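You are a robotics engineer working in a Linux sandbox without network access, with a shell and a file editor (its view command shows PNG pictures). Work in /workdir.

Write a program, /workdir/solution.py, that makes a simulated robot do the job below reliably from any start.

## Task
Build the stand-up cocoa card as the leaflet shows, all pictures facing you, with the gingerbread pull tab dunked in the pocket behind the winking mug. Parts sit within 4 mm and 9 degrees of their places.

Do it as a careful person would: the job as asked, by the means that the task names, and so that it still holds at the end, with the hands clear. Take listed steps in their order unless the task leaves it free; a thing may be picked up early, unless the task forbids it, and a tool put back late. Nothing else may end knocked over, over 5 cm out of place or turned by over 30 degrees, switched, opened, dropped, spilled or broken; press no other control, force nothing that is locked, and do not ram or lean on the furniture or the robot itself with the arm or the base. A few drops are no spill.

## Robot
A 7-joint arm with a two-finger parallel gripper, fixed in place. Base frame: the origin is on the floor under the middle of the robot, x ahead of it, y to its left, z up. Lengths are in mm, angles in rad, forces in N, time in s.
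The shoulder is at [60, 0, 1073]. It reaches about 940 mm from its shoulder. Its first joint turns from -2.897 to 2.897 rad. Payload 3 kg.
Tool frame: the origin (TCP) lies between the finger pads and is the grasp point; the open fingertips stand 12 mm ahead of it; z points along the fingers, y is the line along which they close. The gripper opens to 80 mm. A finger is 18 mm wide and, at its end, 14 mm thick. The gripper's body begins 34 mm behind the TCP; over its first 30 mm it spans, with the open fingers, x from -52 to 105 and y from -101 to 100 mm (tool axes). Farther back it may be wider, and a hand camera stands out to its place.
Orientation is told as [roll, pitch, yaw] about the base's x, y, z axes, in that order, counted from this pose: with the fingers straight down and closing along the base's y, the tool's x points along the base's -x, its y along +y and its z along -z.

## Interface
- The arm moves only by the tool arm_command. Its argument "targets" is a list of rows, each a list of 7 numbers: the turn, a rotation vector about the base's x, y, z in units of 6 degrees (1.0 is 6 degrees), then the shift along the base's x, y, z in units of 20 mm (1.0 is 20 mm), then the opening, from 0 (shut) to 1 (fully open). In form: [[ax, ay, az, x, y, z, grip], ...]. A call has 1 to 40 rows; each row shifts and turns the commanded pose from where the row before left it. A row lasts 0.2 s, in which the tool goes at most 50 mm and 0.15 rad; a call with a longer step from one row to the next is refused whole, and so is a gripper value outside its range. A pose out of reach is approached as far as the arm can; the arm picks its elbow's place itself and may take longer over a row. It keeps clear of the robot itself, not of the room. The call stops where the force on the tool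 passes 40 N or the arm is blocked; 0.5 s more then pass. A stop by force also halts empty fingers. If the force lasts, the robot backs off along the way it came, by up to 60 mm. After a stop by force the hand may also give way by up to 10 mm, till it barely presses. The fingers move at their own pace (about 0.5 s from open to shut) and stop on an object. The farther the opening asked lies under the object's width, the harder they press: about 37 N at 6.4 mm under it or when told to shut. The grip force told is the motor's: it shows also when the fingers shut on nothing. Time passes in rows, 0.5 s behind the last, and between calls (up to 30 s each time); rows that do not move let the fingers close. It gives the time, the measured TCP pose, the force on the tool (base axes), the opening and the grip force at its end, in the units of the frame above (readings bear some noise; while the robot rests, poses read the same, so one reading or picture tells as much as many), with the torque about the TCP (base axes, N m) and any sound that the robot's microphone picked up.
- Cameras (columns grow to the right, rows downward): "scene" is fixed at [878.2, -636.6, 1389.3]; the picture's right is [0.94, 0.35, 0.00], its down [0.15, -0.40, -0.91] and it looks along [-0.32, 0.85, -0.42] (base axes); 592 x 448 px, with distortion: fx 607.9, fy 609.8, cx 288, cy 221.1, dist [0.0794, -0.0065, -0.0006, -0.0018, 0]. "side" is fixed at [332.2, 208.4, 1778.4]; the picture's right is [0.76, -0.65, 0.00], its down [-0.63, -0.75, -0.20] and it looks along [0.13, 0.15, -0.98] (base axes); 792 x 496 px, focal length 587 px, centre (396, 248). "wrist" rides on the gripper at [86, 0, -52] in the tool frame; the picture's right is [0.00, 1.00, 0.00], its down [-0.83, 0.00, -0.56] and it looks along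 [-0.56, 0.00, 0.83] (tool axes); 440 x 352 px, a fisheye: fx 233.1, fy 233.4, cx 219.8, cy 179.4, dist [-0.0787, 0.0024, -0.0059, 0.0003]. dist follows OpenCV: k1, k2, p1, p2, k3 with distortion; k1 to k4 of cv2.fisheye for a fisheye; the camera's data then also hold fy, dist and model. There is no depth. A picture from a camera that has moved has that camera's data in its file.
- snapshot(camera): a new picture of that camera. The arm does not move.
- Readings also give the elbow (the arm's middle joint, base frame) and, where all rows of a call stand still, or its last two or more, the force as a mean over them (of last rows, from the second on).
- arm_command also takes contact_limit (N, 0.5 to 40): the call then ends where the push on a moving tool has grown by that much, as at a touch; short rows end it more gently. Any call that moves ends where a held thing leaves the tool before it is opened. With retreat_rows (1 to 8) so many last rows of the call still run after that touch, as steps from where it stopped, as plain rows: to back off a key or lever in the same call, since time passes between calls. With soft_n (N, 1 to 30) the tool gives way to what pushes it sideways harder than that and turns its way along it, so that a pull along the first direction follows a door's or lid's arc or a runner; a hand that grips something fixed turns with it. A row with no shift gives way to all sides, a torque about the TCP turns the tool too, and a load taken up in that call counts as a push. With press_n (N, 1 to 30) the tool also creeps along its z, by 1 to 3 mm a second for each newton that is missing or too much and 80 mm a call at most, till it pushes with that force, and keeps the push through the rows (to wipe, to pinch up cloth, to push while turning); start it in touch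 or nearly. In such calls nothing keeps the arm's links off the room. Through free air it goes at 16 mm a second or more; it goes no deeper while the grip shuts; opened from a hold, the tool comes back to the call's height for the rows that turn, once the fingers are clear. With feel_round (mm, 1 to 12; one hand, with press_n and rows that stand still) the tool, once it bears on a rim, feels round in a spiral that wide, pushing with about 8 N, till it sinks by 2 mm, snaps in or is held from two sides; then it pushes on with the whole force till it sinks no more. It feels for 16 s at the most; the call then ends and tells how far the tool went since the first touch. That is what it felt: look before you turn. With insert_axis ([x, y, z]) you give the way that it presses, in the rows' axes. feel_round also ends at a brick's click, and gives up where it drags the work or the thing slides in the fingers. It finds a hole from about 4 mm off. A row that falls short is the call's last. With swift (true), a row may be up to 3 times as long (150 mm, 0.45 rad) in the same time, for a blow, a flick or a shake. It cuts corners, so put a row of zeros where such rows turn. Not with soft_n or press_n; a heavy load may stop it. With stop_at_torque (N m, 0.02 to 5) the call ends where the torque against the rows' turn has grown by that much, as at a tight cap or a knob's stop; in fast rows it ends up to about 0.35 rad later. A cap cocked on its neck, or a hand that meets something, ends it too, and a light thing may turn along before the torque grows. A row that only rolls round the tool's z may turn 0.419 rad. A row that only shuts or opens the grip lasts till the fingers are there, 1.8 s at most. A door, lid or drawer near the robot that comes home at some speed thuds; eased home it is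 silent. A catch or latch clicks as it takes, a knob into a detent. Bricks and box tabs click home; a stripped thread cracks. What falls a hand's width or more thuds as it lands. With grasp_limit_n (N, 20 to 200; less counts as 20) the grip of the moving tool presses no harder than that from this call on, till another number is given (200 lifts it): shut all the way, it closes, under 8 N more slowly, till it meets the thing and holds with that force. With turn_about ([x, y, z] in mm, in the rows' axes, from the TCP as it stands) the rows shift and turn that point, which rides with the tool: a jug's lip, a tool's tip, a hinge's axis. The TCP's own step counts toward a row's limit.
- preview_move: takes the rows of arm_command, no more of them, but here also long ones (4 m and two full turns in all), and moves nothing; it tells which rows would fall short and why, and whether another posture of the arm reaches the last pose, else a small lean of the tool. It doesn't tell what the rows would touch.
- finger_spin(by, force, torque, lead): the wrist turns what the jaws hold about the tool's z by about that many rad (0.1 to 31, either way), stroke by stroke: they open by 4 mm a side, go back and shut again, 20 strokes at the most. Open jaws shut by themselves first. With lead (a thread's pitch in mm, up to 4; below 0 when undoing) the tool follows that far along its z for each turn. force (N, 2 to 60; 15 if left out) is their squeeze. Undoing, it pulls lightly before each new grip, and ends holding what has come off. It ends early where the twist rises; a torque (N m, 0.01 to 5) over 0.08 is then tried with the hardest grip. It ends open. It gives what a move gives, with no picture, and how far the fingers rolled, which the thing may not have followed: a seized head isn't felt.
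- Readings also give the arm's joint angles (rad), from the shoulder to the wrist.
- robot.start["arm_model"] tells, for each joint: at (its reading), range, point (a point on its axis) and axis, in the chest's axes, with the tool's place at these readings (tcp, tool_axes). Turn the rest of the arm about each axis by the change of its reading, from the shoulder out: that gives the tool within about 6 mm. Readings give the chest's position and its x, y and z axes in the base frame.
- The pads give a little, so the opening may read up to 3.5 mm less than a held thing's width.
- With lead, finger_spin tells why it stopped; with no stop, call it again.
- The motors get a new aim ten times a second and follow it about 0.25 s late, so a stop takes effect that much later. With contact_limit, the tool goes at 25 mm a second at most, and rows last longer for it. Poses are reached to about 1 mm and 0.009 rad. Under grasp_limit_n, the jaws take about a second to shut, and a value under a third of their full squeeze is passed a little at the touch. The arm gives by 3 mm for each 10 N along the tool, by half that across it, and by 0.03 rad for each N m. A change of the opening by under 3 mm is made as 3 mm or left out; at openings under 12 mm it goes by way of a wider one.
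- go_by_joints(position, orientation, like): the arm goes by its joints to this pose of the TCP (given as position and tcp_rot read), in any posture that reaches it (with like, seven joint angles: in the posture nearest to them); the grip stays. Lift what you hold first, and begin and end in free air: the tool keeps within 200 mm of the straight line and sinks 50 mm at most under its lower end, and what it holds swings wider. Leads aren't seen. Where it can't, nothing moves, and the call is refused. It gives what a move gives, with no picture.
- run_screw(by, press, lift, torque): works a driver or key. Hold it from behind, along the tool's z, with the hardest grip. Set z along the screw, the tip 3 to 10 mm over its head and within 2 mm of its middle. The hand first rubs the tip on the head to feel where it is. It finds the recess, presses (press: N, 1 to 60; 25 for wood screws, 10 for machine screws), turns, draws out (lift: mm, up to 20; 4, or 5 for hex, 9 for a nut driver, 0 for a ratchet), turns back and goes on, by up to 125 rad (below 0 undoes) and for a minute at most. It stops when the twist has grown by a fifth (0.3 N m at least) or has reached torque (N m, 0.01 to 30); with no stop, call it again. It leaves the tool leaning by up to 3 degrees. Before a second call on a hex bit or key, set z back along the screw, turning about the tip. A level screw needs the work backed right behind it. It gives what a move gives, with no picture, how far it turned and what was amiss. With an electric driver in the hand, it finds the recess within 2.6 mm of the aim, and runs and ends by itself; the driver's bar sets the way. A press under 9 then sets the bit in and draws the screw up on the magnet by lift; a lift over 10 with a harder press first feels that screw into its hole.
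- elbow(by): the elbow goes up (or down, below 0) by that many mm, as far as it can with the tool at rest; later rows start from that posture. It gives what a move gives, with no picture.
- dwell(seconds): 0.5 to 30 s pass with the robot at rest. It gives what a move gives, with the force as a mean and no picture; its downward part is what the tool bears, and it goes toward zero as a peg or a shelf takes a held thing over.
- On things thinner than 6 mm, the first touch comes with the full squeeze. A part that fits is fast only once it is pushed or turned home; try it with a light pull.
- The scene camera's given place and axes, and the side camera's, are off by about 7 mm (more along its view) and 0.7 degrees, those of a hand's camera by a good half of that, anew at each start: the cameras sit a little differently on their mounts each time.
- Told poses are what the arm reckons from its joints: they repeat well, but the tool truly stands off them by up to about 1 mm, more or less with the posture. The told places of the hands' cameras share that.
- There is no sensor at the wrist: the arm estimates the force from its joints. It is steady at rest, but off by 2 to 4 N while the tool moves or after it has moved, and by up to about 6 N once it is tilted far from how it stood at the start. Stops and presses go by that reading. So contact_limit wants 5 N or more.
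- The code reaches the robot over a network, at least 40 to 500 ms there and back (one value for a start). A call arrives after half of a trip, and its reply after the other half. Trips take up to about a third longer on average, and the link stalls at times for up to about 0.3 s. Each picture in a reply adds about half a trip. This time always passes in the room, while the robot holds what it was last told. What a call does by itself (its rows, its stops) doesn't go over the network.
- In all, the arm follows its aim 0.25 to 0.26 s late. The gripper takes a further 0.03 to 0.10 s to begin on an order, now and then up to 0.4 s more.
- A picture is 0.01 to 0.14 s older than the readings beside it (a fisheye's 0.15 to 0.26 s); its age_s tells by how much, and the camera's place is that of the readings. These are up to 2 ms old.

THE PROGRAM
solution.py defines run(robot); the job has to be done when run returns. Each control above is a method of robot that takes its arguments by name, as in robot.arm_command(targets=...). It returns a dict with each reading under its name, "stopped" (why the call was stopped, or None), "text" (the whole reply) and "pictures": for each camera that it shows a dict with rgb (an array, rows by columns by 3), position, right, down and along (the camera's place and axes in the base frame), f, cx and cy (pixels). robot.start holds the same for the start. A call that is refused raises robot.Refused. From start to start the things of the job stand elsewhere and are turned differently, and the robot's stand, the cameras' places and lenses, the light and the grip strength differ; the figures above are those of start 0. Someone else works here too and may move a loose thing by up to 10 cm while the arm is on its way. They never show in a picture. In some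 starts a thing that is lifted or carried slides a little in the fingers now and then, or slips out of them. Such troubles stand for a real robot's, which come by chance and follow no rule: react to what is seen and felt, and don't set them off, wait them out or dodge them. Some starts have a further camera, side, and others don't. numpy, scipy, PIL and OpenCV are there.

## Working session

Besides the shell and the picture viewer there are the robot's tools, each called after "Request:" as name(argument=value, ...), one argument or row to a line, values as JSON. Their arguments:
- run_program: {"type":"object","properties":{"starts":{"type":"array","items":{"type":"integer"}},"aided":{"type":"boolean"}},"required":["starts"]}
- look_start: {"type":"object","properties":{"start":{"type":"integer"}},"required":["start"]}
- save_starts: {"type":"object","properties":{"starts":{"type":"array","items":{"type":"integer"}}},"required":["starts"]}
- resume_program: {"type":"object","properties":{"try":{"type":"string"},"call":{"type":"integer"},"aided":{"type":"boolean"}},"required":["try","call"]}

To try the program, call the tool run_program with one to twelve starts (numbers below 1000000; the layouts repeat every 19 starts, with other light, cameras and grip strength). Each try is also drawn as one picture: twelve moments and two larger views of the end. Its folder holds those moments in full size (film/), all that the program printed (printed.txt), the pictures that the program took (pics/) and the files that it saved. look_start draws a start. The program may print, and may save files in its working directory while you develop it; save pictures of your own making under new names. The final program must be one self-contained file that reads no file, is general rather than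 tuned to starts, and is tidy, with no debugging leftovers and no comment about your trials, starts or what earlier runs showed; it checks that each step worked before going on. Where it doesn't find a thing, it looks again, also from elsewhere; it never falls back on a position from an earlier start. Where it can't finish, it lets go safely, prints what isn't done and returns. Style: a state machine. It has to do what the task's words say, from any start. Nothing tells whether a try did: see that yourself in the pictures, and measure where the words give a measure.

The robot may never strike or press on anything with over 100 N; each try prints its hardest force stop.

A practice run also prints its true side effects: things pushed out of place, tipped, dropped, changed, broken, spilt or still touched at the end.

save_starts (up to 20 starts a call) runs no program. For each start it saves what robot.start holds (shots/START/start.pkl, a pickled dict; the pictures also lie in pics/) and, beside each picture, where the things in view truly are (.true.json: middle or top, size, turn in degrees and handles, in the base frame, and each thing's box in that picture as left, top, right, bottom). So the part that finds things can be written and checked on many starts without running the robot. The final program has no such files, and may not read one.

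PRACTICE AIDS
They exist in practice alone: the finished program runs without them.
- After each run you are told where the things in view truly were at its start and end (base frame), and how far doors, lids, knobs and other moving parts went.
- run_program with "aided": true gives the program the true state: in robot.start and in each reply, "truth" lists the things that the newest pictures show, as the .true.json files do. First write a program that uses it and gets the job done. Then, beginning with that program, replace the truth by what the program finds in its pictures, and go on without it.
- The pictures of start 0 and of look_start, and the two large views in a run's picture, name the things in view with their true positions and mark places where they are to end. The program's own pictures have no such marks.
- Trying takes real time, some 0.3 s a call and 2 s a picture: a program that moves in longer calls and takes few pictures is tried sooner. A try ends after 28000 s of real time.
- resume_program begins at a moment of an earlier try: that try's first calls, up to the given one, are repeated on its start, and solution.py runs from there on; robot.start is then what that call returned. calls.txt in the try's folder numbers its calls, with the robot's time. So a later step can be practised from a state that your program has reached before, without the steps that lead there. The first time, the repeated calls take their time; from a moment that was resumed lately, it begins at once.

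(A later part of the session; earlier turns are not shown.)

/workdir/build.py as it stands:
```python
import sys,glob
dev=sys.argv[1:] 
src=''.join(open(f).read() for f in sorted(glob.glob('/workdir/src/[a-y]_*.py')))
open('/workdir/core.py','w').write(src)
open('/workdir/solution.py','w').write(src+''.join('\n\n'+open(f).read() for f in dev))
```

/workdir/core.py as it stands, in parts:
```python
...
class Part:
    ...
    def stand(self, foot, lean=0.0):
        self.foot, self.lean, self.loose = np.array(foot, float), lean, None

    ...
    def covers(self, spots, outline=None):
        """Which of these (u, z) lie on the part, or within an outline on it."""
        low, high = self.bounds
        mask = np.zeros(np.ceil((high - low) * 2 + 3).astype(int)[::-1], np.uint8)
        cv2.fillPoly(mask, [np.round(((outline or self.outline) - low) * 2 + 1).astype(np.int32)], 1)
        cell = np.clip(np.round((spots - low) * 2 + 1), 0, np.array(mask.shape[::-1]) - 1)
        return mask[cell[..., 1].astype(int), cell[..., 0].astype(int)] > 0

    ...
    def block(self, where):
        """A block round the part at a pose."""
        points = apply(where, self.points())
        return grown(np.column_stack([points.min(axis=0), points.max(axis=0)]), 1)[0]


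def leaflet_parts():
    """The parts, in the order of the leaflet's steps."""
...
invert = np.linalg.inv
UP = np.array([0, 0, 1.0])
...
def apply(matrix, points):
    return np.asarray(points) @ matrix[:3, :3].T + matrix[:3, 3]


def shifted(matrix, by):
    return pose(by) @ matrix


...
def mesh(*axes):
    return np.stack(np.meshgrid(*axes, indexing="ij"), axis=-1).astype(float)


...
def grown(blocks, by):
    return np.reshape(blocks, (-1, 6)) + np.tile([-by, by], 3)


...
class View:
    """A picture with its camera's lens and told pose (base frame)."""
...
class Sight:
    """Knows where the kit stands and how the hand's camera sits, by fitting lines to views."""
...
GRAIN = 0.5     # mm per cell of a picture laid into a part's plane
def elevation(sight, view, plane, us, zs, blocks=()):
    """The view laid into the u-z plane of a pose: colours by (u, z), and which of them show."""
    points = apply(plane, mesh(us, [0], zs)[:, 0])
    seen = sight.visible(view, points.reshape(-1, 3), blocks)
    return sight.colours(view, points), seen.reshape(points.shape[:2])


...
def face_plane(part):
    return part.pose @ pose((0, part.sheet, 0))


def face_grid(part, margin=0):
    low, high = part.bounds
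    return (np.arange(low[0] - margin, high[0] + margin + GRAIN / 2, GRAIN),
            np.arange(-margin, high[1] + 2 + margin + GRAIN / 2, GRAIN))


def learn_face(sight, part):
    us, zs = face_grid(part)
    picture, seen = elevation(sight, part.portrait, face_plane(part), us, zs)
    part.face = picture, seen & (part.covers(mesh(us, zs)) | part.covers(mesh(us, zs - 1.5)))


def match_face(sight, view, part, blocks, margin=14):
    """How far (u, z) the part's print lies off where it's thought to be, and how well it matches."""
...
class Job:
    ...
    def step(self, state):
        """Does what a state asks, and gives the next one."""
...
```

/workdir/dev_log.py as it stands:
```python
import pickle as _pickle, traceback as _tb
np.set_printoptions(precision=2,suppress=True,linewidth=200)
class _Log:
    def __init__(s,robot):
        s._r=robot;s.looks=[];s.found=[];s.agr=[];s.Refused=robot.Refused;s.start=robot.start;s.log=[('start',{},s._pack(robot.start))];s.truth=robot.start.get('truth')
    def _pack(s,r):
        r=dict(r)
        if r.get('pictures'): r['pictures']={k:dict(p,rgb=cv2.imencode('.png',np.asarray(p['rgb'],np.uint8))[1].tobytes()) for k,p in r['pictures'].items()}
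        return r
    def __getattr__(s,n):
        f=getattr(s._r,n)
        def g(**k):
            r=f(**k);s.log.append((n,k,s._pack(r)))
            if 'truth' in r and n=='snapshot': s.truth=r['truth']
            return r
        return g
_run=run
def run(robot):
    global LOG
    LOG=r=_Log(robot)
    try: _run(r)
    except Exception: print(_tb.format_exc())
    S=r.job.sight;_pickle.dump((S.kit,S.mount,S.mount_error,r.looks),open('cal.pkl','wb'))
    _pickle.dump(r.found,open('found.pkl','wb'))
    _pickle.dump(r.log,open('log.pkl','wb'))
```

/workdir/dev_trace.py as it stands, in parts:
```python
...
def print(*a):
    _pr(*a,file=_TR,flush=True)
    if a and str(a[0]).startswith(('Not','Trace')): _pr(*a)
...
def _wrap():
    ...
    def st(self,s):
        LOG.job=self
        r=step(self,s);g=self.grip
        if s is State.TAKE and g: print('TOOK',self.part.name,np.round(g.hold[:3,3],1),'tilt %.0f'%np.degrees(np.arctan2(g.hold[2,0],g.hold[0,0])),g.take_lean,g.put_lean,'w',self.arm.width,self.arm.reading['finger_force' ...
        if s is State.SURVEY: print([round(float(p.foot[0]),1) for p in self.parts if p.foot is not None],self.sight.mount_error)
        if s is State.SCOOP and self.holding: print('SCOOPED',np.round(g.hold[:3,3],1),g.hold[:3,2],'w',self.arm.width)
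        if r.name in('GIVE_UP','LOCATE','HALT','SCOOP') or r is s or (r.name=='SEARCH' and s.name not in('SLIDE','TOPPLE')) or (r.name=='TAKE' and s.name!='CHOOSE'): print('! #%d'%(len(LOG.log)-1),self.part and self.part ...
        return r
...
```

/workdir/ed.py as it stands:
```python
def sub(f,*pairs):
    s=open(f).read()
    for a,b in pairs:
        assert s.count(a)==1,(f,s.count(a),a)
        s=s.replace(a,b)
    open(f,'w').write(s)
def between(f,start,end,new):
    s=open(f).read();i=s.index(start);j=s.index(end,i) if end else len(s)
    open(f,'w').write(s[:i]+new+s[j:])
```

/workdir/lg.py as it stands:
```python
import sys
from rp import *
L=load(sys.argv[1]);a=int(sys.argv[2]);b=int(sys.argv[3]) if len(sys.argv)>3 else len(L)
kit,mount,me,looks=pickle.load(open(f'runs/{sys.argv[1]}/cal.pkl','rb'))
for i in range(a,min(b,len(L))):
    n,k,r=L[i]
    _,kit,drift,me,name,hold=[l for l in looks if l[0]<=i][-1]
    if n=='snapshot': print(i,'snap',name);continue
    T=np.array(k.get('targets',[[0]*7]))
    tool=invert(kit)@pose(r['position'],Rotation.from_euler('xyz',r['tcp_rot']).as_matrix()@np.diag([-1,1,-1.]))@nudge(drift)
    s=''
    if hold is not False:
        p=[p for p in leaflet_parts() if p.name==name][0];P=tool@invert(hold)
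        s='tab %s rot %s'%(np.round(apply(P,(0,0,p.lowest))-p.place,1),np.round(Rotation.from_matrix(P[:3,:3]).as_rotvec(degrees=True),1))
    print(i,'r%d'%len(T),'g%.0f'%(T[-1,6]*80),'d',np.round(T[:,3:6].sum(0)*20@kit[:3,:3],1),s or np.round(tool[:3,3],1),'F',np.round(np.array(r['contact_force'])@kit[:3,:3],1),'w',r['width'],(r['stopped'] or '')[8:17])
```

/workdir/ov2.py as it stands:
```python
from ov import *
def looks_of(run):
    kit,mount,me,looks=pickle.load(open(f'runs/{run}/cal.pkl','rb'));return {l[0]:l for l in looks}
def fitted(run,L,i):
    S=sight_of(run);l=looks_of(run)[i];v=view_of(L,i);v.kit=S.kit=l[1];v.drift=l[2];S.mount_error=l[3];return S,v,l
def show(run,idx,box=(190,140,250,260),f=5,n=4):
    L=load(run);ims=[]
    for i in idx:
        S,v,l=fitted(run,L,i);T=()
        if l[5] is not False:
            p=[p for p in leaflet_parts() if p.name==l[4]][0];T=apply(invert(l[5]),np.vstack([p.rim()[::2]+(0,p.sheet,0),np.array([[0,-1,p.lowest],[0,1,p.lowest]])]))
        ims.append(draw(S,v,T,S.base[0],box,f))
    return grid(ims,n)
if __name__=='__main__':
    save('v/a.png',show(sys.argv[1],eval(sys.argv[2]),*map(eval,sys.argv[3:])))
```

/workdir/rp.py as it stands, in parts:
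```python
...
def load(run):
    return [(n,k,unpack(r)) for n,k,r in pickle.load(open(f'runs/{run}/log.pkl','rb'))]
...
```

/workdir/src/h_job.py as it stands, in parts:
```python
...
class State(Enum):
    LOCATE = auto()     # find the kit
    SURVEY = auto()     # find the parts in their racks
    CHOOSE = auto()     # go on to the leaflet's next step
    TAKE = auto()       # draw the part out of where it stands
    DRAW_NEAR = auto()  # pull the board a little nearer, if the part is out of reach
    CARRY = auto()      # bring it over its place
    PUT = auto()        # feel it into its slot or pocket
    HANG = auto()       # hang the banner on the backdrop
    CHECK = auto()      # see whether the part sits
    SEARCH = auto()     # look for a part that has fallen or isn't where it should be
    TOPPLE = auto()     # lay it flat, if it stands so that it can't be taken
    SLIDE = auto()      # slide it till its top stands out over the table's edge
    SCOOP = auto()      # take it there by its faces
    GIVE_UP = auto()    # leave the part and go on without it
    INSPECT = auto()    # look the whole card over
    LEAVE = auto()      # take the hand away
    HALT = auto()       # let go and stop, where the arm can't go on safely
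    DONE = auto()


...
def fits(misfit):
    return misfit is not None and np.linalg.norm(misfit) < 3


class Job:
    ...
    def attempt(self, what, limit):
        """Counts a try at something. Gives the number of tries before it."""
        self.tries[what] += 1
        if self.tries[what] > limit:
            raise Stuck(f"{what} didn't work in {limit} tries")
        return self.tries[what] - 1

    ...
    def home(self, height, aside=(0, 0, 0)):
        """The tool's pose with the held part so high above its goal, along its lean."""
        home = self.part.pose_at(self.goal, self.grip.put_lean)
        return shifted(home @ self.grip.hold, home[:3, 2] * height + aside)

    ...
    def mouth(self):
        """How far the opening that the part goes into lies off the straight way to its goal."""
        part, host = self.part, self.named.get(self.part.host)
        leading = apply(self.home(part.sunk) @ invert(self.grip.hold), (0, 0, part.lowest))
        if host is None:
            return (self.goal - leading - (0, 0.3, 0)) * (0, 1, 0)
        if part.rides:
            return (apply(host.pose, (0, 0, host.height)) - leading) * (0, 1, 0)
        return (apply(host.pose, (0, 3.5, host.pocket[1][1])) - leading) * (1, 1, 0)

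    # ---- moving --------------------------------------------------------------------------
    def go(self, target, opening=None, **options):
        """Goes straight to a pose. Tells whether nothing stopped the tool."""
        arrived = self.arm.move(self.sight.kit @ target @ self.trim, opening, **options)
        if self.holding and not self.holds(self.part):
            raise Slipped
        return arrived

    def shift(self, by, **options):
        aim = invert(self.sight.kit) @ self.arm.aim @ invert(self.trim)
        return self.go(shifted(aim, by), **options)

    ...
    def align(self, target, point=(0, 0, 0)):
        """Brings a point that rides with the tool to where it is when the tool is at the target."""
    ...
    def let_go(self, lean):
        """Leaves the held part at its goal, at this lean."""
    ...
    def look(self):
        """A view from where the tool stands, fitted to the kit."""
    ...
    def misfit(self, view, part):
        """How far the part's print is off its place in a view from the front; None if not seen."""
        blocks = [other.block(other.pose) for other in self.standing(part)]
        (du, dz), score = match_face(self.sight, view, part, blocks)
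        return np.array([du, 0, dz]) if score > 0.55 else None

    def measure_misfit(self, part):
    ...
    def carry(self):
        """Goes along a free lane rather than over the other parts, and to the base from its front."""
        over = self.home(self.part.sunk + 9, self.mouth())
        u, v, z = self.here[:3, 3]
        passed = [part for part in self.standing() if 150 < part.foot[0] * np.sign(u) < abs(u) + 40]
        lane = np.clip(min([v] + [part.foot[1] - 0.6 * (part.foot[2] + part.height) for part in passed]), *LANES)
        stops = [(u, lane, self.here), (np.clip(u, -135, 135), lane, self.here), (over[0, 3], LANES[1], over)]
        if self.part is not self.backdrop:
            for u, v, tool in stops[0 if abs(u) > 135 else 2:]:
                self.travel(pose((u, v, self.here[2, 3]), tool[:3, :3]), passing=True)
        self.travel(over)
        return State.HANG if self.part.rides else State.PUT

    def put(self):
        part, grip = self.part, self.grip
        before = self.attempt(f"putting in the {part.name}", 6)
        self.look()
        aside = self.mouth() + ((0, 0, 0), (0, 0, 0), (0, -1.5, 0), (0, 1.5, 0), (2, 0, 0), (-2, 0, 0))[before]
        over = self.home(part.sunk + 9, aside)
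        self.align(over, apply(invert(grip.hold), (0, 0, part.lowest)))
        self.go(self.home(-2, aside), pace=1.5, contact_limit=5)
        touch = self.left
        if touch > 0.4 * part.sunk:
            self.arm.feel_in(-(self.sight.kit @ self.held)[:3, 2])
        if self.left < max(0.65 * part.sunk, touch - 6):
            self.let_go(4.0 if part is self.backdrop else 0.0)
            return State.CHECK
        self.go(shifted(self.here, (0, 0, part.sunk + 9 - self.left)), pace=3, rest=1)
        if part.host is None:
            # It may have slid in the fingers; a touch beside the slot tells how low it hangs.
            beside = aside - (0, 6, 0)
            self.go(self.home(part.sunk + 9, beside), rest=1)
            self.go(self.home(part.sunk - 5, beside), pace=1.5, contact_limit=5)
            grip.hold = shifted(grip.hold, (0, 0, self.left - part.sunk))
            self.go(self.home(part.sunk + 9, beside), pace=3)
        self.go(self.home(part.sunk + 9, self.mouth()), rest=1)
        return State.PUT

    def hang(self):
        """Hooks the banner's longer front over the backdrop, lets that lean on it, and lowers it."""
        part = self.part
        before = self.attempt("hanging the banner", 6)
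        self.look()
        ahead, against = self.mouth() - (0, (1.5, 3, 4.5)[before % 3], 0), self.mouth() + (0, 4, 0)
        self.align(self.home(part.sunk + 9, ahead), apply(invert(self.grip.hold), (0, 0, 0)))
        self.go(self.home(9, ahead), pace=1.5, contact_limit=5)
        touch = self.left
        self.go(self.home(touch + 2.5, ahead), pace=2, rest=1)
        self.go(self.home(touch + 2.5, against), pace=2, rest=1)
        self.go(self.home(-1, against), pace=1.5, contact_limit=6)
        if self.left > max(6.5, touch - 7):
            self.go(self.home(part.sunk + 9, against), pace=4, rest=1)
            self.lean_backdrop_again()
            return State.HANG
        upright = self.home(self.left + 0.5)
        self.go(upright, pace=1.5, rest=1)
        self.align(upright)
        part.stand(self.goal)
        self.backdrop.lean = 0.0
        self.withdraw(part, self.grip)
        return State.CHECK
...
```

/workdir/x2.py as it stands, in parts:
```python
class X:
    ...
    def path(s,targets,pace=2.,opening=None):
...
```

View /workdir/runs/033_start11/film.png

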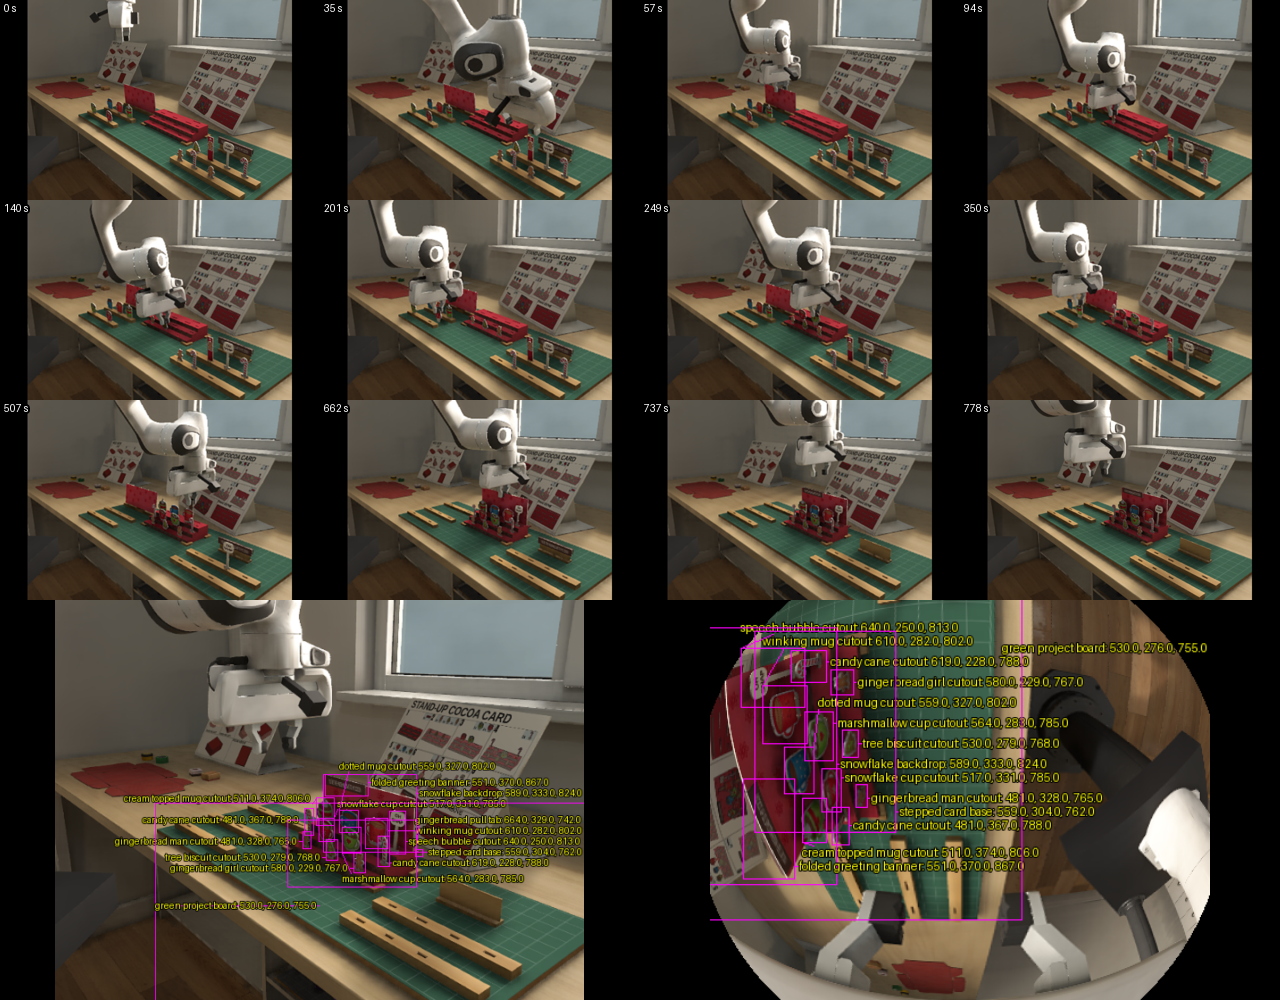

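```bash
cd /workdir && sed -n '/TOOK winking/,/FOUND #365/p' runs/033_start11/trace.txt | cut -c1-150; python3 lg.py 033_start11 337 350; grep -B8 "Not done: the pull" runs/033_start11/trace.txt | head -0; grep "face speech" runs/033_start11/trace.txt; grep END runs/033_start11/trace.txt | grep -e speech -e wink; sed -n '/^def paleness/,$p' src/e_parts.py
```

```text
TOOK winking mug [-1.1  3.1 34.8] tilt 0 0.0 0.0 w 8.1 21.9
  #308 t457 [0.86 0.95] [56.1 17.4 95. ] HELD true-est [ 0.7  2.4 -0.1] yaw 0 tilt 1
     push left -0.4 STOP at [-0.2 -0.6]
  #314 t466 [0.87 0.94] [ 55.3  18.9 115.6] stand true-est [-0.   3.2 -0.9] yaw 0 tilt 3
     lean winking mug -3.4
  #317 t471 [0.89 0.95] [ 53.2   0.7 130.8] stand true-est [-1.6  1.5 -0.8] yaw 0 tilt 3
     face winking mug [0.56 0.34] 0.94
  #320 t476 [0.82] [234.7 -84.2 105.7] stand true-est [ 0.1 -4.6 -0.9] yaw 0 tilt 6
     lean pull tab 6.2
TOOK pull tab [-1.3  0.  66.4] tilt 0 0.0 0.0 w 1.9 22.3
  #331 t492 [0.8  0.81] [ 54.3  20.5 164.6] HELD true-est [-0.4 -0.  -1.1] yaw 0 tilt 0
     push left 28.2 STOP at [-0.1  3.1]
     feel left -5.5  it sank and bears again, or is held from two sides; 
  #338 t511 [0.79 0.88] [ 57.1  24.2 147.7] stand true-est [  2.9  51.1 -62.4] yaw 0 tilt 129
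     lean pull tab 0.8
  #341 t516 [0.82 0.83] [ 54.    4.9 157.7] stand true-est [  1.6  51.7 -62.4] yaw 0 tilt 129
     face pull tab [13.97 -3.9 ] 0.35
  #344 t521 [0.82 0.9 ] [ 42.8  11.9 156.1] stand true-est [  3.4  51.6 -62.4] yaw 0 tilt 129
     lean pull tab 2.2
  #347 t525 [0.83 0.88] [ 31.    4.2 172. ] stand true-est [  2.1  51.9 -62.3] yaw 0 tilt 129
     face pull tab [-14.     3.07] 0.43
  #350 t530 [0.78 0.89] [ 43.5  13.1 156. ] stand true-est [  2.8  52.6 -62.3] yaw 0 tilt 129
     lean pull tab 3.8
  #353 t535 [0.78 0.85] [ 81.7   4.9 186.9] stand true-est [  1.8  53.8 -62.3] yaw 0 tilt 129
     face pull tab [14. 14.] 0.41
  #356 t540 [0.78 0.9 ] [ 44.7  11.8 155.9] stand true-est [  3.   53.8 -62.3] yaw 0 tilt 129
     lean pull tab 2.0
! #356 pull tab CHECK -> SEARCH [ 45.  12. 156.]
  #359 t542 [0.78 0.83] [ 78.2  18.5 182.2] 
  #361 t545 [0.82 0.91] [ 66.8   2.  182.2] 
  #363 t548 [0.76 0.92] [ 47.2   2.7 181.7] 
  #365 t550 [0.74 0.8 ] [ 37.7  20.9 182.1] 
FOUND #365 1.75 [59. 74. 26.] up [-0.01  0.78 -0.63] face [-0.01  0.63  0.78] [-1.9 -1.7 -1.1] yaw 0 tilt 129
337 r4 g24 d [0. 0. 0.] tab [ 2.5  4.7 14.2] rot [-0.1 -0.1  0. ] F [ 0.1 -1.1 -2.4] w 23.9 
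338 snap pull tab
339 r2 g24 d [-0.  -0.   9.7] [ 57.5  24.3 157.8] F [ 1.5 -0.6 -2.4] w 23.9 
340 r15 g80 d [ -1.4 -20.    0. ] [ 55.6   4.8 158.1] F [ 2.  -1.6  0. ] w 79.7 
341 snap pull tab
342 r15 g40 d [-13.6   6.9   0. ] [ 41.9  12.1 156.8] F [ 1.3 -1.4 -1.9] w 39.7 
343 r2 g40 d [ 0.  0. -2.] [ 41.   11.8 155.6] F [ 1.6 -0.5 -1.6] w 39.7 
344 snap pull tab
345 r2 g40 d [ 0.  0. 17.] [ 43.   11.4 172.9] F [ 1.8  0.3 -2.7] w 39.7 
346 r15 g80 d [-11.8  -7.    0. ] [ 32.7   4.5 172.6] F [ 0.9 -1.6 -1.9] w 79.7 
347 snap pull tab
348 r15 g40 d [11.5  7.4  0. ] [ 42.6  11.6 171.7] F [ 1.1  1.9 -1.4] w 39.7 
349 r2 g40 d [  0.   0. -17.] [ 42.6  12.3 155.2] F [ 1.6  2.8 -0.6] w 39.7 
     face speech bubble [-0.74  0.12] 0.85
     face speech bubble [-1.49  3.65] 0.51
     face speech bubble [-0.8   3.63] 0.39
     face speech bubble [ 0.03 -0.96] 0.37
     face speech bubble [-0.85 -0.92] 0.52
END winking mug cuto [51.6 20.5 61. ] 0.0 3 [32. 90.]
END speech bubble cu [95.5 19.1 72. ] 0.0 6 [ 33. 112.]
def paleness(sight, view, points):
    """How much points look like the cut edge of card, which is white or, in shade, grey."""
    colours = sight.colours(view, points) + 10
    return np.log(colours.min(axis=-1) ** 1.3 / colours.max(axis=-1))


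def measure_lean(sight, view, part):
    """The lean at which the part's cut edge lies in a view from above; None if nowhere.

    The edge is paler than what lies beyond it; on its other side a face may show, pale or not.
    """
    eye = sight.camera(view)[:3, 3]
    rim = part.rim() + (0, part.sheet, 0)
    outwards = np.cross((0, -1, 0), rim - np.roll(rim, -1, axis=0))
    towards_eye = apply(invert(part.pose), eye) - rim
    rim = rim[((outwards * towards_eye).sum(axis=1) > 0) & (rim[:, 2] > part.height / 2)]
    leans = np.arange(-9, 9.1, 0.2)
    poses = [part.pose_at(part.foot, lean) for lean in leans]
    points = np.stack([apply(where, rim) for where in poses])
    eyes = np.array([apply(invert(where), eye) for where in poses])
    back_shows = np.clip(eyes[:, 1:2] * part.height / eyes[:, 2:] / 2, -1, 1)
    seen = sight.visible(view, points.reshape(-1, 3)).reshape(points.shape[:2])
    front, edge, back = (paleness(sight, view, points + (0, v, 0)) for v in (-2.3, 0, 2.3))
    beyond = (front * (1 + back_shows) + back * (1 - back_shows)) / 2
    ridge = ((edge - beyond) * seen).sum(axis=1) / max(seen.sum(axis=1).max(), 1)
    ridge = gaussian_filter1d(ridge, 120 / part.height)
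    if ridge.max() < 0.15:
        return None
    return leans[0] + 0.2 * summit(ridge, ridge.argmax())


def face_plane(part):
    return part.pose @ pose((0, part.sheet, 0))


def face_grid(part, margin=0):
    low, high = part.bounds
    return (np.arange(low[0] - margin, high[0] + margin + GRAIN / 2, GRAIN),
            np.arange(-margin, high[1] + 2 + margin + GRAIN / 2, GRAIN))


def learn_face(sight, part):
    us, zs = face_grid(part)
    picture, seen = elevation(sight, part.portrait, face_plane(part), us, zs)
    part.face = picture, seen & (part.covers(mesh(us, zs)) | part.covers(mesh(us, zs - 1.5)))


def match_face(sight, view, part, blocks, margin=14):
    """How far (u, z) the part's print lies off where it's thought to be, and how well it matches."""
    template, mask = part.face
    picture, seen = elevation(sight, view, face_plane(part), *face_grid(part, margin), blocks)
    edge = int(margin / GRAIN)
    mask = mask & seen[edge:edge + len(mask), edge:edge + mask.shape[1]]
    if mask.sum() * GRAIN ** 2 < 100:
        return np.zeros(2), 0.0
    picture, template = (cv2.GaussianBlur(np.sqrt(item), None, 0.6 / GRAIN) for item in (picture, template))
    scores = np.nan_to_num(cv2.matchTemplate(picture, template, cv2.TM_CCOEFF_NORMED,
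                                             mask=mask.astype(np.uint8)), posinf=0, neginf=0)
    i, j = np.unravel_index(scores.argmax(), scores.shape)
    if part.long:
        i, j = edge, scores[edge].argmax()
        return np.array([0, summit(scores[i], j) * GRAIN - margin]), scores[i, j]
    return np.array([summit(scores[:, j], i), summit(scores[i], j)]) * GRAIN - margin, scores.max()
```

```bash
cd /workdir && python3 lg.py 033_start11 330 337; grep -h -A3 "TOOK pull tab" runs/0[12]*/trace.txt runs/03*/trace.txt | grep -e "push left" | cut -c1-60 | sed 's/  */ /g' | paste - - - | head -20; for f in runs/0[123]*/trace.txt; do grep -A5 "TOOK winking" $f | grep -B1 "lean winking" | head -2 | sed 's/.*true-est//' | sed 's/  */ /g' | paste - - | sed "s|^|$(echo $f | cut -d/ -f2)|"; done | head -40
```

```text
330 r2 g0 d [  0.   0. -20.] [ 53.3  21.5 164.9] F [-0.5  2.2 -1.7] w 1.9 
331 snap pull tab
332 r2 g0 d [0.4 1.5 0.2] tab [ 0.   2.2 31.1] rot [-0.2  0.2  0. ] F [-0.5  0.2 -2.2] w 1.9 
333 r29 g0 d [  0.   0. -43.] tab [-0.1  3.1 18.7] rot [-0.2  0.2  0. ] F [-0.1  1.1  0.9] w 1.9 in row 11
334 r3 g0 d [0. 0. 0.] tab [  2.7   5.2 -15. ] rot [ 0.1 -0.1  0. ] F [ 1.1 -1.1 -0.4] w 1.9 in row 3:
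335 r4 g11 d [0. 0. 0.] tab [  2.8   5.3 -15. ] rot [ 0.1 -0.1  0. ] F [ 1.3 -1.3 -0.5] w 10.8 
336 r4 g11 d [-0.  -0.  29.6] tab [ 2.5  4.7 14.3] rot [-0.1 -0.1  0. ] F [ 0.3 -1.  -2.6] w 10.8 
 push left 0.3 STOP at [0.4 1.9]	 push left 28.8 STOP at [0.3 3. ]	 push left -0.0 at [0. 1.8]
 push left 0.0 STOP at [0.1 2.1]	 push left 0.3 STOP at [-0.4 1.6]	 push left 0.4 STOP at [0.1 2.4]
 push left 11.0 STOP at [0.2 4.8]	 push left 28.2 STOP at [-0.1 3.1]	 push left 40.8 STOP at [0.3 0.9]
017_start0 [ 2.6 3.3 -0.1] yaw 0 tilt 3	 lean winking mug -3.5
017_start11 [-0.1 2.8 -0.9] yaw 0 tilt 3	 lean winking mug -3.3
017_start15 [-1.8 3.8 -0.1] yaw 0 tilt 3	 lean winking mug -3.4
017_start4 [-1.1 2.9 0.2] yaw 0 tilt 3	 lean winking mug -3.2
026_start0 [ 1.9 3.2 -0.1] yaw 0 tilt 3	 lean winking mug -3.5
026_start10 [ 0.7 4.9 -0.1] yaw 0 tilt 2	 lean winking mug -0.7
026_start13 [ 1.5 3.9 -0.7] yaw 0 tilt 3	 lean winking mug -3.1
026_start6 [ 2. 2.7 -0.3] yaw 0 tilt 1	 lean winking mug -0.3
030_start1 [-1.2 3.2 1. ] yaw 0 tilt 3	 lean winking mug -3.0
032_start3 [-1.1 5.3 -0.7] yaw 0 tilt 3	 lean winking mug -3.6
033_start11 [-0. 3.2 -0.9] yaw 0 tilt 3	 lean winking mug -3.4
033_start3 [-0. 4.7 -0.2] yaw -2 tilt 3	 lean winking mug -2.2
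```

```bash
cd /workdir && cat ends.py; grep -H "END gingerbread pull\|END winking" runs/017_*/trace.txt runs/026_*/trace.txt runs/032*/trace.txt runs/033_start3/trace.txt | sed 's/runs.//; s/.trace.txt//; s/  */ /g' | paste - - | cut -c1-170; python3 - <<'EOF'
import json,glob
for f in ['shots/0/pics/000_scene.true.json']+glob.glob('start0/pics/*scene*.json'):
    try: d=json.load(open(f))
    except Exception as e: print(e);continue
    T=d if isinstance(d,list) else d.get('things',d)
    print(f,str([t for t in T if 'pull' in str(t) or 'wink' in str(t) or 'place' in str(t)])[:900])
EOF
```

```text
import sys,re,glob,numpy as np
np.set_printoptions(precision=1,suppress=True,linewidth=200)
D={}
for f in sys.argv[1:]:
    for l in open(f+'/trace.txt'):
        m=re.match(r'END (.{16}) \[(.*?)\] (\S+) (\S+)',l)
        if m:
            p=np.array(m[2].split(),float);n=m[1]
            if abs(p[0])<110 and abs(p[1])<60 and int(m[4])<10:
                if 'cane' in n: n+='L' if p[0]<0 else 'R'
                D.setdefault(n,[]).append([*p,int(m[4])])
for n,v in D.items():
    v=np.array(v);print('%-18s'%n,len(v),'u %.1f'%v[:,0].mean(),v[:,0],'v',v[:,1],'tilt',v[:,3].astype(int))
017_start0:END winking mug cuto [53. 20.5 61. ] 0.0 3 [32. 90.]	017_start0:END gingerbread pull [55.9 23.3 88. ] 0.0 3 [ 48. 128.]
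017_start11:END winking mug cuto [51.6 20.5 61. ] 0.0 3 [32. 90.]	017_start11:END gingerbread pull [55.2 24. 88. ] 0.0 6 [ 48. 128.]
017_start15:END winking mug cuto [51.6 20.5 61. ] 0.0 3 [32. 90.]	017_start15:END gingerbread pull [54.4 23.3 88. ] 0.0 3 [ 48. 128.]
017_start4:END winking mug cuto [52.3 19.8 61. ] 0.0 3 [32. 90.]	017_start4:END gingerbread pull [57.3 23.3 88. ] 0.0 6 [ 48. 128.]
026_start0:END winking mug cuto [52.3 19.8 61. ] 0.0 3 [32. 90.]	026_start0:END gingerbread pull [55.2 22.6 88. ] 0.0 3 [ 48. 128.]
026_start10:END winking mug cuto [51.6 20.5 61. ] 0.0 3 [32. 90.]	026_start10:END gingerbread pull [ 46.7 -48.1 18. ] 0.0 65 [-1. 36.]
026_start13:END winking mug cuto [52.3 19.8 61. ] 0.0 3 [32. 90.]	026_start13:END gingerbread pull [55.2 22.6 88. ] 0.0 3 [ 48. 128.]
026_start2:END winking mug cuto [-59.4 -84.9 4. ] 0.0 90 [0. 9.]	026_start2:END gingerbread pull [236.2 -87.7 43. ] 0.0 6 [ 3. 82.]
026_start6:END winking mug cuto [53. 20.5 61. ] 0.0 3 [32. 90.]	026_start6:END gingerbread pull [ 50.2 -53. 17. ] 5.0 66 [-1. 34.]
032_start3:END winking mug cuto [51.6 20.5 61. ] 0.0 3 [32. 90.]	032_start3:END gingerbread pull [55.9 23.3 88. ] 0.0 7 [ 48. 127.]
033_start3:END winking mug cuto [53. 16.3 61. ] -4.0 3 [32. 90.]	033_start3:END gingerbread pull [58.7 19.1 88. ] -4.0 4 [ 48. 128.]
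shots/0/pics/000_scene.true.json [{'name': 'winking mug cutout', 'centre': [292.0, 619.0, 773.0], 'size': [50.0, 9.0, 58.0], 'yaw': -45.0, 'tilt': 3, 'foot_top_z': [744.0, 802.0], 'box': [234, 190, 244, 211]}, {'name': 'gingerbread pull tab', 'centre': [629.0, 252.0, 784.0], 'size': [17.0, 2.0, 80.0], 'yaw': -45.0, 'tilt': 3, 'foot_top_z': [744.0, 824.0], 'box': [322, 280, 329, 317]}]
start0/pics/000_scene.json []
```

View /workdir/start0/pics/000_side.png

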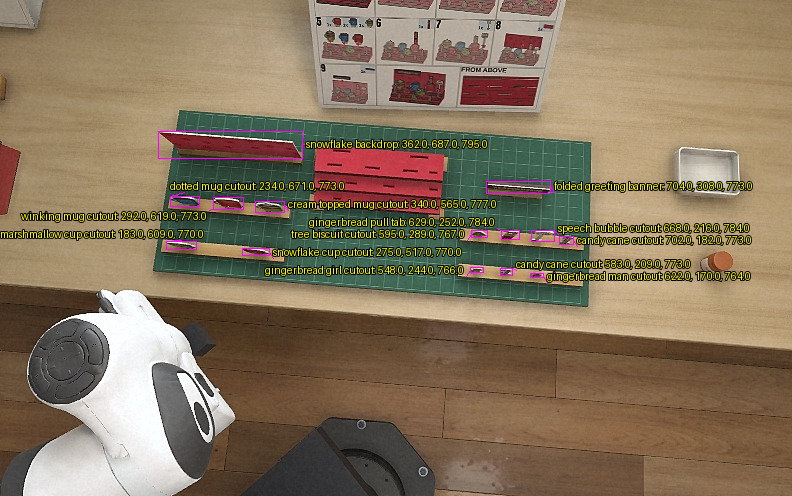

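```bash
cd /workdir && cat > /tmp/e5.py <<'EOF'
import sys; sys.path.insert(0,'/workdir')
from ed import *
f='src/h_job.py'
sub(f,
('''    PUT = auto()        # feel it into its slot or pocket
''','''    PUT = auto()        # feel it into its slot
    DUNK = auto()       # dunk the pull tab in the mug's pocket
'''),
('''        """How far the opening that the part goes into lies off the straight way to its goal."""''',
 '''        """How far the slot or edge that the part has to meet lies off the straight way to its goal."""'''),
('''        if part.rides:
            return (apply(host.pose, (0, 0, host.height)) - leading) * (0, 1, 0)
        return (apply(host.pose, (0, 3.5, host.pocket[1][1])) - leading) * (1, 1, 0)
''','''        if part.rides:
            return (apply(host.pose, (0, 0, host.height)) - leading) * (0, 1, 0)
        return (apply(host.pose, (0, host.faces[1], host.pocket[1][1])) - leading) * (1, 1, 0)
'''),
("        return State.HANG if self.part.rides else State.PUT\n","        return State.HANG if self.part.rides else State.DUNK if self.part.host else State.PUT\n"),
('''        if part.host is None:
            # It may have slid in the fingers; a touch beside the slot tells how low it hangs.
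            beside = aside - (0, 6, 0)
            self.go(self.home(part.sunk + 9, beside), rest=1)
            self.go(self.home(part.sunk - 5, beside), pace=1.5, contact_limit=5)
            grip.hold = shifted(grip.hold, (0, 0, self.left - part.sunk))
            self.go(self.home(part.sunk + 9, beside), pace=3)
        self.go(self.home(part.sunk + 9, self.mouth()), rest=1)
        return State.PUT
''','''        # It may have slid in the fingers; a touch beside the slot tells how low it hangs.
        beside = aside - (0, 6, 0)
        self.go(self.home(part.sunk + 9, beside), rest=1)
        self.go(self.home(part.sunk - 5, beside), pace=1.5, contact_limit=5)
        grip.hold = shifted(grip.hold, (0, 0, self.left - part.sunk))
        self.go(self.home(part.sunk + 9, beside), pace=3)
        self.go(self.home(part.sunk + 9, self.mouth()), rest=1)
        return State.PUT

    def dunk(self):
        """Lowers the pull tab behind the mug, draws it against the mug's back, and lets that guide it in."""
        part = self.part
        before = self.attempt("dunking the pull tab", 6)
        self.look()
        tip = apply(invert(self.grip.hold), (0, 0, part.lowest))
        behind = self.mouth() + ((0, 3, -3)[before % 3], -1, 0)
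        self.align(self.home(part.sunk + 9, behind), tip)
        if not self.go(self.home(part.sunk + 3.5, behind), pace=1.5, contact_limit=5):
            self.shift(4 * UP, pace=2, rest=1)
        height = self.left
        against = (behind[0], self.goal[1] - 2 - apply(self.home(height), tip)[1], 0)
        self.go(self.home(height, against), pace=2, rest=1)
        if self.go(self.home(height - 8, against), pace=1.5, contact_limit=5):
            self.go(self.home(-2, (behind[0], 1, 0)), pace=1.5, contact_limit=5)
        if self.left < height - 15:
            self.let_go(0.0)
            return State.CHECK
        self.go(self.home(height + 6, against), pace=3, rest=1)
        self.go(self.home(height + 6, behind), rest=1)
        return State.DUNK
'''),
)
EOF
python3 /tmp/e5.py; sed -n '/TOOK speech/,$p' runs/033_start11/trace.txt | grep -e "speech" | cut -c1-120; python3 - <<'EOF'
from rp import *
L=load('033_start11')
idx=[i for i in range(len(L)-45,len(L)) if L[i][0]=='snapshot' and 'wrist' in L[i][2]['pictures']]
print(idx)
ims=[L[i][2]['pictures']['wrist']['rgb'] for i in idx[-6:]]
cv2.imwrite('v/a.png',np.vstack([np.hstack(ims[:3]),np.hstack(ims[3:])])[...,::-1])
EOF
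```

```text
TOOK speech bubble [-0.   0.  66.7] tilt 0 0.0 0.0 w 1.9 22.3
     lean speech bubble 1.8
     face speech bubble [-0.74  0.12] 0.85
     face speech bubble [-1.49  3.65] 0.51
     face speech bubble [-0.8   3.63] 0.39
     lean speech bubble -5.9
     face speech bubble [ 0.03 -0.96] 0.37
     lean speech bubble -5.9
     face speech bubble [-0.85 -0.92] 0.52
     lean speech bubble -5.9
END speech bubble cu [95.5 19.1 72. ] 0.0 6 [ 33. 112.]
Not done: the speech bubble (it wasn't seen to sit at its place).
[468, 471, 474, 477, 480, 483, 486, 488, 490, 493, 496, 499, 502, 505, 508]
```

View /workdir/v/a.png

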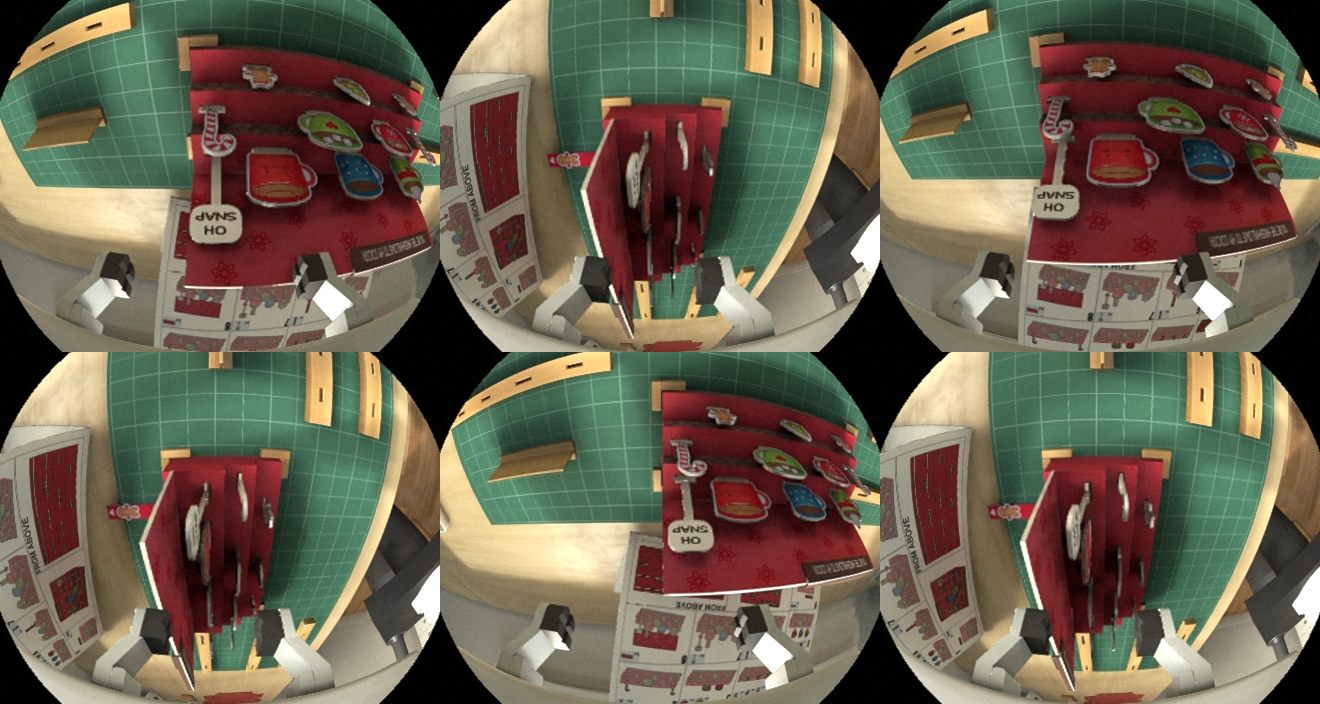

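```bash
cd /workdir && python3 build.py && cat > t29.py <<'EOF'
from rp import *
run='033_start11'
L=load(run);kit,mount,me,looks=pickle.load(open(f'runs/{run}/cal.pkl','rb'))
F=pickle.load(open(f'runs/{run}/found.pkl','rb'))
S=Sight(mount);S.mount_error=me;S.kit=kit
parts=leaflet_parts()
for p,(n,foot,lean,loose,face) in zip(parts,F[-1][5]): p.face=face;p.stand(p.place,0)
b=parts[11]
print(b.face is None)
EOF
python3 t29.py; cat fc.py | head -40
```

```text
True
"""Collects finder cases from runs: fc.py RUN... -> fcases/RUN.pkl"""
from ov2 import *
import os
def cases(run):
    L=pickle.load(open(f'runs/{run}/log.pkl','rb'));F=pickle.load(open(f'runs/{run}/found.pkl','rb'));LK=looks_of(run);out=[]
    L=[(n,k,r) for n,k,r in L]
    class Lazy(list):
        def __getitem__(s,i):
            if isinstance(i,slice): return list.__getitem__(s,i)
            n,k,r=list.__getitem__(s,i);return n,k,unpack(r)
    Z=Lazy(L);Z0=sight_of(run)
    prev={}
    for i,name,P,e,near,st in F:
        idx=[j for j in sorted(LK) if j<=i][-4:];views=[]
        for j in idx:
            l=LK[j];v=View(Z[j][2]['pictures']['wrist'],80);v.kit=l[1];v.drift=l[2];views.append(v)
        import copy
        S=copy.copy(Z0);S.kit=l[1];S.mount_error=l[3]
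        parts=leaflet_parts()
        for p,(n,foot,lean,loose,face) in zip(parts,st): p.foot,p.lean,p.loose,p.face=foot,lean,loose,face
        p=[p for p in parts if p.name==name][0];key=name.replace('left ','').replace('right ','')
        T=[t for j in range(i,0,-1) if L[j][0]=='snapshot' and j>i-60 for t in L[j][2].get('truth',[]) if key in t['name']]
        std=[q.foot for q in parts if q.foot is not None and key in q.name]
        T=[(apply(invert(S.kit),t['centre']),(t['yaw']+225)%360-180,t['tilt']) for t in T]
        T=[t for t in T if all(np.linalg.norm((t[0]-f)[:2])>9 for f in std)]
        for v in views: v.screens=grown([q.block(q.pose) for q in parts if q.foot is not None],2)
        out.append(dict(run=run,i=i,S=S,views=views,parts=parts,part=p,near=near,P=P,e=e,true=T[0] if T else None))
    return out
def picture(c,P=None,sc=None,r=60,f=2,ks=range(4)):
    S=c['S'];p=c['part'];P=c['P'] if P is None else P
    sc=sc or Scene(S,c['views'],[q for q in c['parts'] if q.foot is not None]);ims=[]
    for j in ks:
        v=c['views'][j];C=invert(S.camera(v))
        px=v.pixels(apply(C@P,np.vstack([p.rim(),[(-p.tab,0,p.lowest),(p.tab,0,p.lowest)]])+(0,p.sheet,0)));ctr=np.round(v.pixels(apply(C,c['true'][0]))).astype(int)
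        cut=lambda im:cv2.resize(cv2.getRectSubPix(np.clip(im,0,255).astype(np.uint8),(2*r,2*r),tuple(map(float,ctr))),None,fx=f,fy=f)
        a=cut(v.rgb);b=cut(np.dstack([sc.maps[j][...,3]*40+80]*2+[sc.maps[j][...,4]*80]))
        for q in (px-ctr+r)*f: cv2.circle(b,tuple(np.round(q).astype(int)),1,(255,0,0),-1)
        ims+=[a,b]
    return np.hstack(ims)
if __name__=='__main__':
```

```bash
cd /workdir && grep -B2 "TOOK speech" runs/033_start11/trace.txt | cut -c1-100; cat > replay.py <<'EOF'
from rp import *
class Rep:
    def __init__(s,L): s.L=L;s.i=0;s.start=L[0][2]
    def __getattr__(s,n):
        def g(**k):
            s.i+=1;assert s.L[s.i][0]==n,(s.i,n);return s.L[s.i][2]
        return g
def surveyed(run):
    L=load(run);job=Job(Rep(L));st=State.LOCATE
    while st is not State.CHOOSE: st=job.step(st)
    return L,job
def view_at(L,looks,i,job):
    l=[l for l in looks if l[0]==i][0];w=[r['width'] for n,k,r in L[:i] if 'width' in r][-1]
    v=View(L[i][2]['pictures']['wrist'],w);v.kit=l[1];v.drift=l[2]
    v.screens=grown([q.block(q.pose) for q in job.parts if q.foot is not None],2);return v
EOF
cat > t29.py <<'EOF'
from replay import *
run='033_start11'
L,job=surveyed(run);kit,mount,me,looks=pickle.load(open(f'runs/{run}/cal.pkl','rb'));S=job.sight
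b=job.parts[11];rows=[]
for lean in (6.0,):
    b.lean=lean;learn_face(S,b)
for p in job.parts: p.stand(p.place,0)
b.lean=-5.9
ims=[np.pad(b.face[0]*(0.4+0.6*b.face[1][...,None]),((28,28),(28,28),(0,0)))]
for i in (493,499,505):
    v=view_at(L,looks,i,job);blocks=[o.block(o.pose) for o in job.parts if o is not b]
    print(match_face(S,v,b,blocks))
    pic,seen=elevation(S,v,face_plane(b),*face_grid(b,14),blocks);ims.append(pic*(0.4+0.6*seen[...,None]))
print([i.shape for i in ims],GRAIN)
n=min(i.shape[1] for i in ims)
im=np.vstack([i[:,:n] for i in ims]).transpose(1,0,2)[::-1]
cv2.imwrite('v/a.png',cv2.resize(np.clip(im,0,255).astype(np.uint8),None,fx=2,fy=2)[...,::-1])
EOF
python3 t29.py
```

```text
  #394 t610 [0.84] [287.8 -83.2 105.4] stand true-est [ 1.2 -0.9 -0.9] yaw 0 tilt 0
     lean speech bubble 0.0
TOOK speech bubble [-0.   0.  66.7] tilt 0 0.0 0.0 w 1.9 22.3
(array([-1.98, -4.31]), np.float32(0.82937413))
(array([-1.68, -4.55]), np.float32(0.69484764))
(array([-2.37, -4.55]), np.float32(0.6815728))
[(117, 201, 3), (117, 201, 3), (117, 201, 3), (117, 201, 3)] 0.5
```

View /workdir/v/a.png

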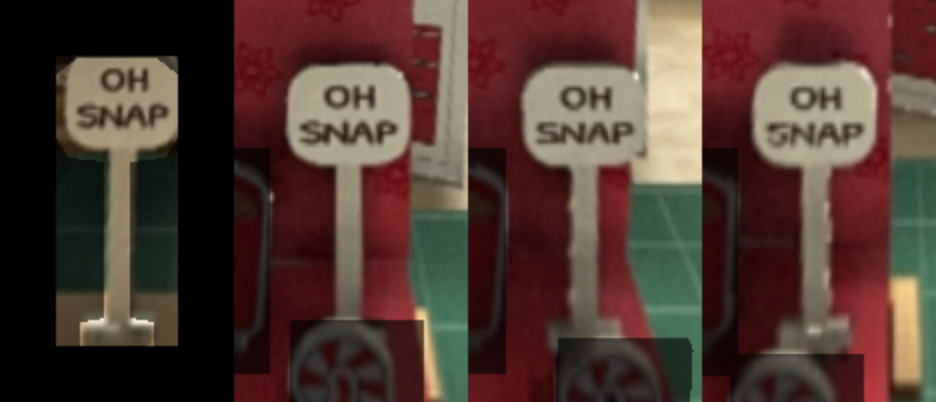

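```bash
cd /workdir && mkdir -p /tmp/old && rm -rf /tmp/old/* && cp -r bak/src_031 /tmp/old/src && cp dev_trace.py /tmp/old/ && (cd /tmp/old && sed -i "/^sub('dev_trace/d" /tmp/e4.py && python3 /tmp/e4.py && cat src/[a-y]_*.py > core.py && cp /workdir/{rp,lib,replay}.py . && ln -s /workdir/runs runs) && cat > /tmp/old/t30.py <<'EOF'
import sys,core
from replay import *
run=sys.argv[1]
mf=core.match_face
def m(S,v,p,b):
    r=mf(S,v,p,b);pic,mask=p.face;out=[]
    us,zs=face_grid(p);own=p.covers(mesh(us,zs))
    for k in (5,9):
        p.face=pic,mask|(cv2.dilate(own.astype(np.uint8),np.ones((k,k)))>0)&(pic.sum(2)>0);q=mf(S,v,p,b);out+=[q[0],'%.2f'%q[1]]
    p.face=pic,mask
    if r[1]<0.8 or np.linalg.norm(r[0])>2: print('%-16s'%p.name,r[0],'%.2f'%r[1],*out,flush=True)
    return r
core.match_face=m
job=Job(Rep(load(run)))
try: job.run()
except Exception as e: print(repr(e))
EOF
cd /tmp/old && (timeout 550 python3 t30.py 033_start11 > a.txt 2>&1 & timeout 550 python3 t30.py 033_start3 > b.txt 2>&1; wait); cat a.txt; echo; cat b.txt
```

```text
gingerbread man  [-0.71  0.01] 0.78 [-0.67 -0.02] 0.67 [-0.68 -0.  ] 0.46
pull tab         [13.97 -3.9 ] 0.35 [13.97 -3.9 ] 0.35 [14.   -3.86] 0.33
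pull tab         [-14.     3.07] 0.43 [-14.     3.07] 0.43 [11.31 -1.57] 0.39
pull tab         [14. 14.] 0.41 [14. 14.] 0.41 [14. 14.] 0.37
backdrop         [0.   0.64] 0.75 [0.   0.67] 0.78 [0.   0.42] 0.79
banner           [ 0.   -1.66] 0.54 [ 0.   -1.66] 0.54 [ 0.  -1.6] 0.59
banner           [ 0.  -2.2] 0.59 [ 0.  -2.2] 0.59 [ 0.  -2.2] 0.61
gingerbread man  [-0.52 -1.37] 0.69 [-0.48 -1.41] 0.63 [-0.36 -1.36] 0.60
left candy cane  [ 0.08 -0.5 ] 0.74 [ 0.1  -0.54] 0.62 [-0.02 -0.69] 0.47
winking mug      [-0.07 -0.09] 0.71 [-0.18 -0.05] 0.70 [-0.16 -0.05] 0.69
speech bubble    [-1.49  3.65] 0.51 [-1.55  3.71] 0.54 [-1.57  3.63] 0.58
speech bubble    [-0.8   3.63] 0.39 [-0.8   3.65] 0.49 [-0.79  3.59] 0.57
speech bubble    [ 0.03 -0.96] 0.37 [-0.1  -0.95] 0.42 [-0.16 -1.07] 0.46
speech bubble    [-0.85 -0.92] 0.52 [-0.85 -0.91] 0.54 [-0.84 -1.07] 0.56
backdrop         [0.   1.04] 0.74 [0.   1.04] 0.74 [0.   0.88] 0.74
banner           [0.   0.16] 0.73 [0.   0.16] 0.73 [0.   0.13] 0.71
Not done: the pull tab (it fell where the hand has no room).
Not done: the speech bubble (it wasn't seen to sit at its place).

pull tab         [ 1.49 -1.85] 0.84 [ 1.49 -1.85] 0.84 [ 1.49 -1.87] 0.84
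backdrop         [0.  0.9] 0.67 [0.   0.81] 0.63 [0.   0.61] 0.62
banner           [0.   0.28] 0.71 [0.   0.28] 0.71 [0.   0.31] 0.72
right candy cane [-0.21  0.61] 0.78 [-0.12  0.57] 0.67 [-0.19  0.41] 0.53
pull tab         [ 2.04 -0.34] 0.86 [ 2.04 -0.34] 0.86 [ 2.04 -0.34] 0.86
speech bubble    [ 0.62 -4.45] 0.79 [ 0.46 -4.37] 0.69 [ 0.45 -4.46] 0.54
speech bubble    [-0.79 -5.23] 0.78 [-0.74 -5.27] 0.72 [-0.82 -5.39] 0.67
speech bubble    [-0.42  0.62] 0.65 [-0.43  0.57] 0.56 [-0.49  0.43] 0.45
backdrop         [0.   1.21] 0.66 [0.   1.21] 0.66 [0.   1.18] 0.68
banner           [0.   1.11] 0.78 [0.   1.11] 0.78 [0.   1.14] 0.71
```

```bash
cd /workdir && python3 - <<'EOF'
from ed import *
sub('src/h_job.py',('''        return np.array([du, 0, dz]) if score > 0.55 else None
''','''        misfit = np.array([du, 0, dz])
        return misfit if score > (0.4 if fits(misfit) else 0.55) else None
'''))
sub('dev_trace.py',("if s is State.TAKE and g:","if s is State.TAKE and self.holding:"))
EOF
python3 build.py dev_trace.py dev_log.py && python3 -c "import solution"
```

```text
(no output)
```

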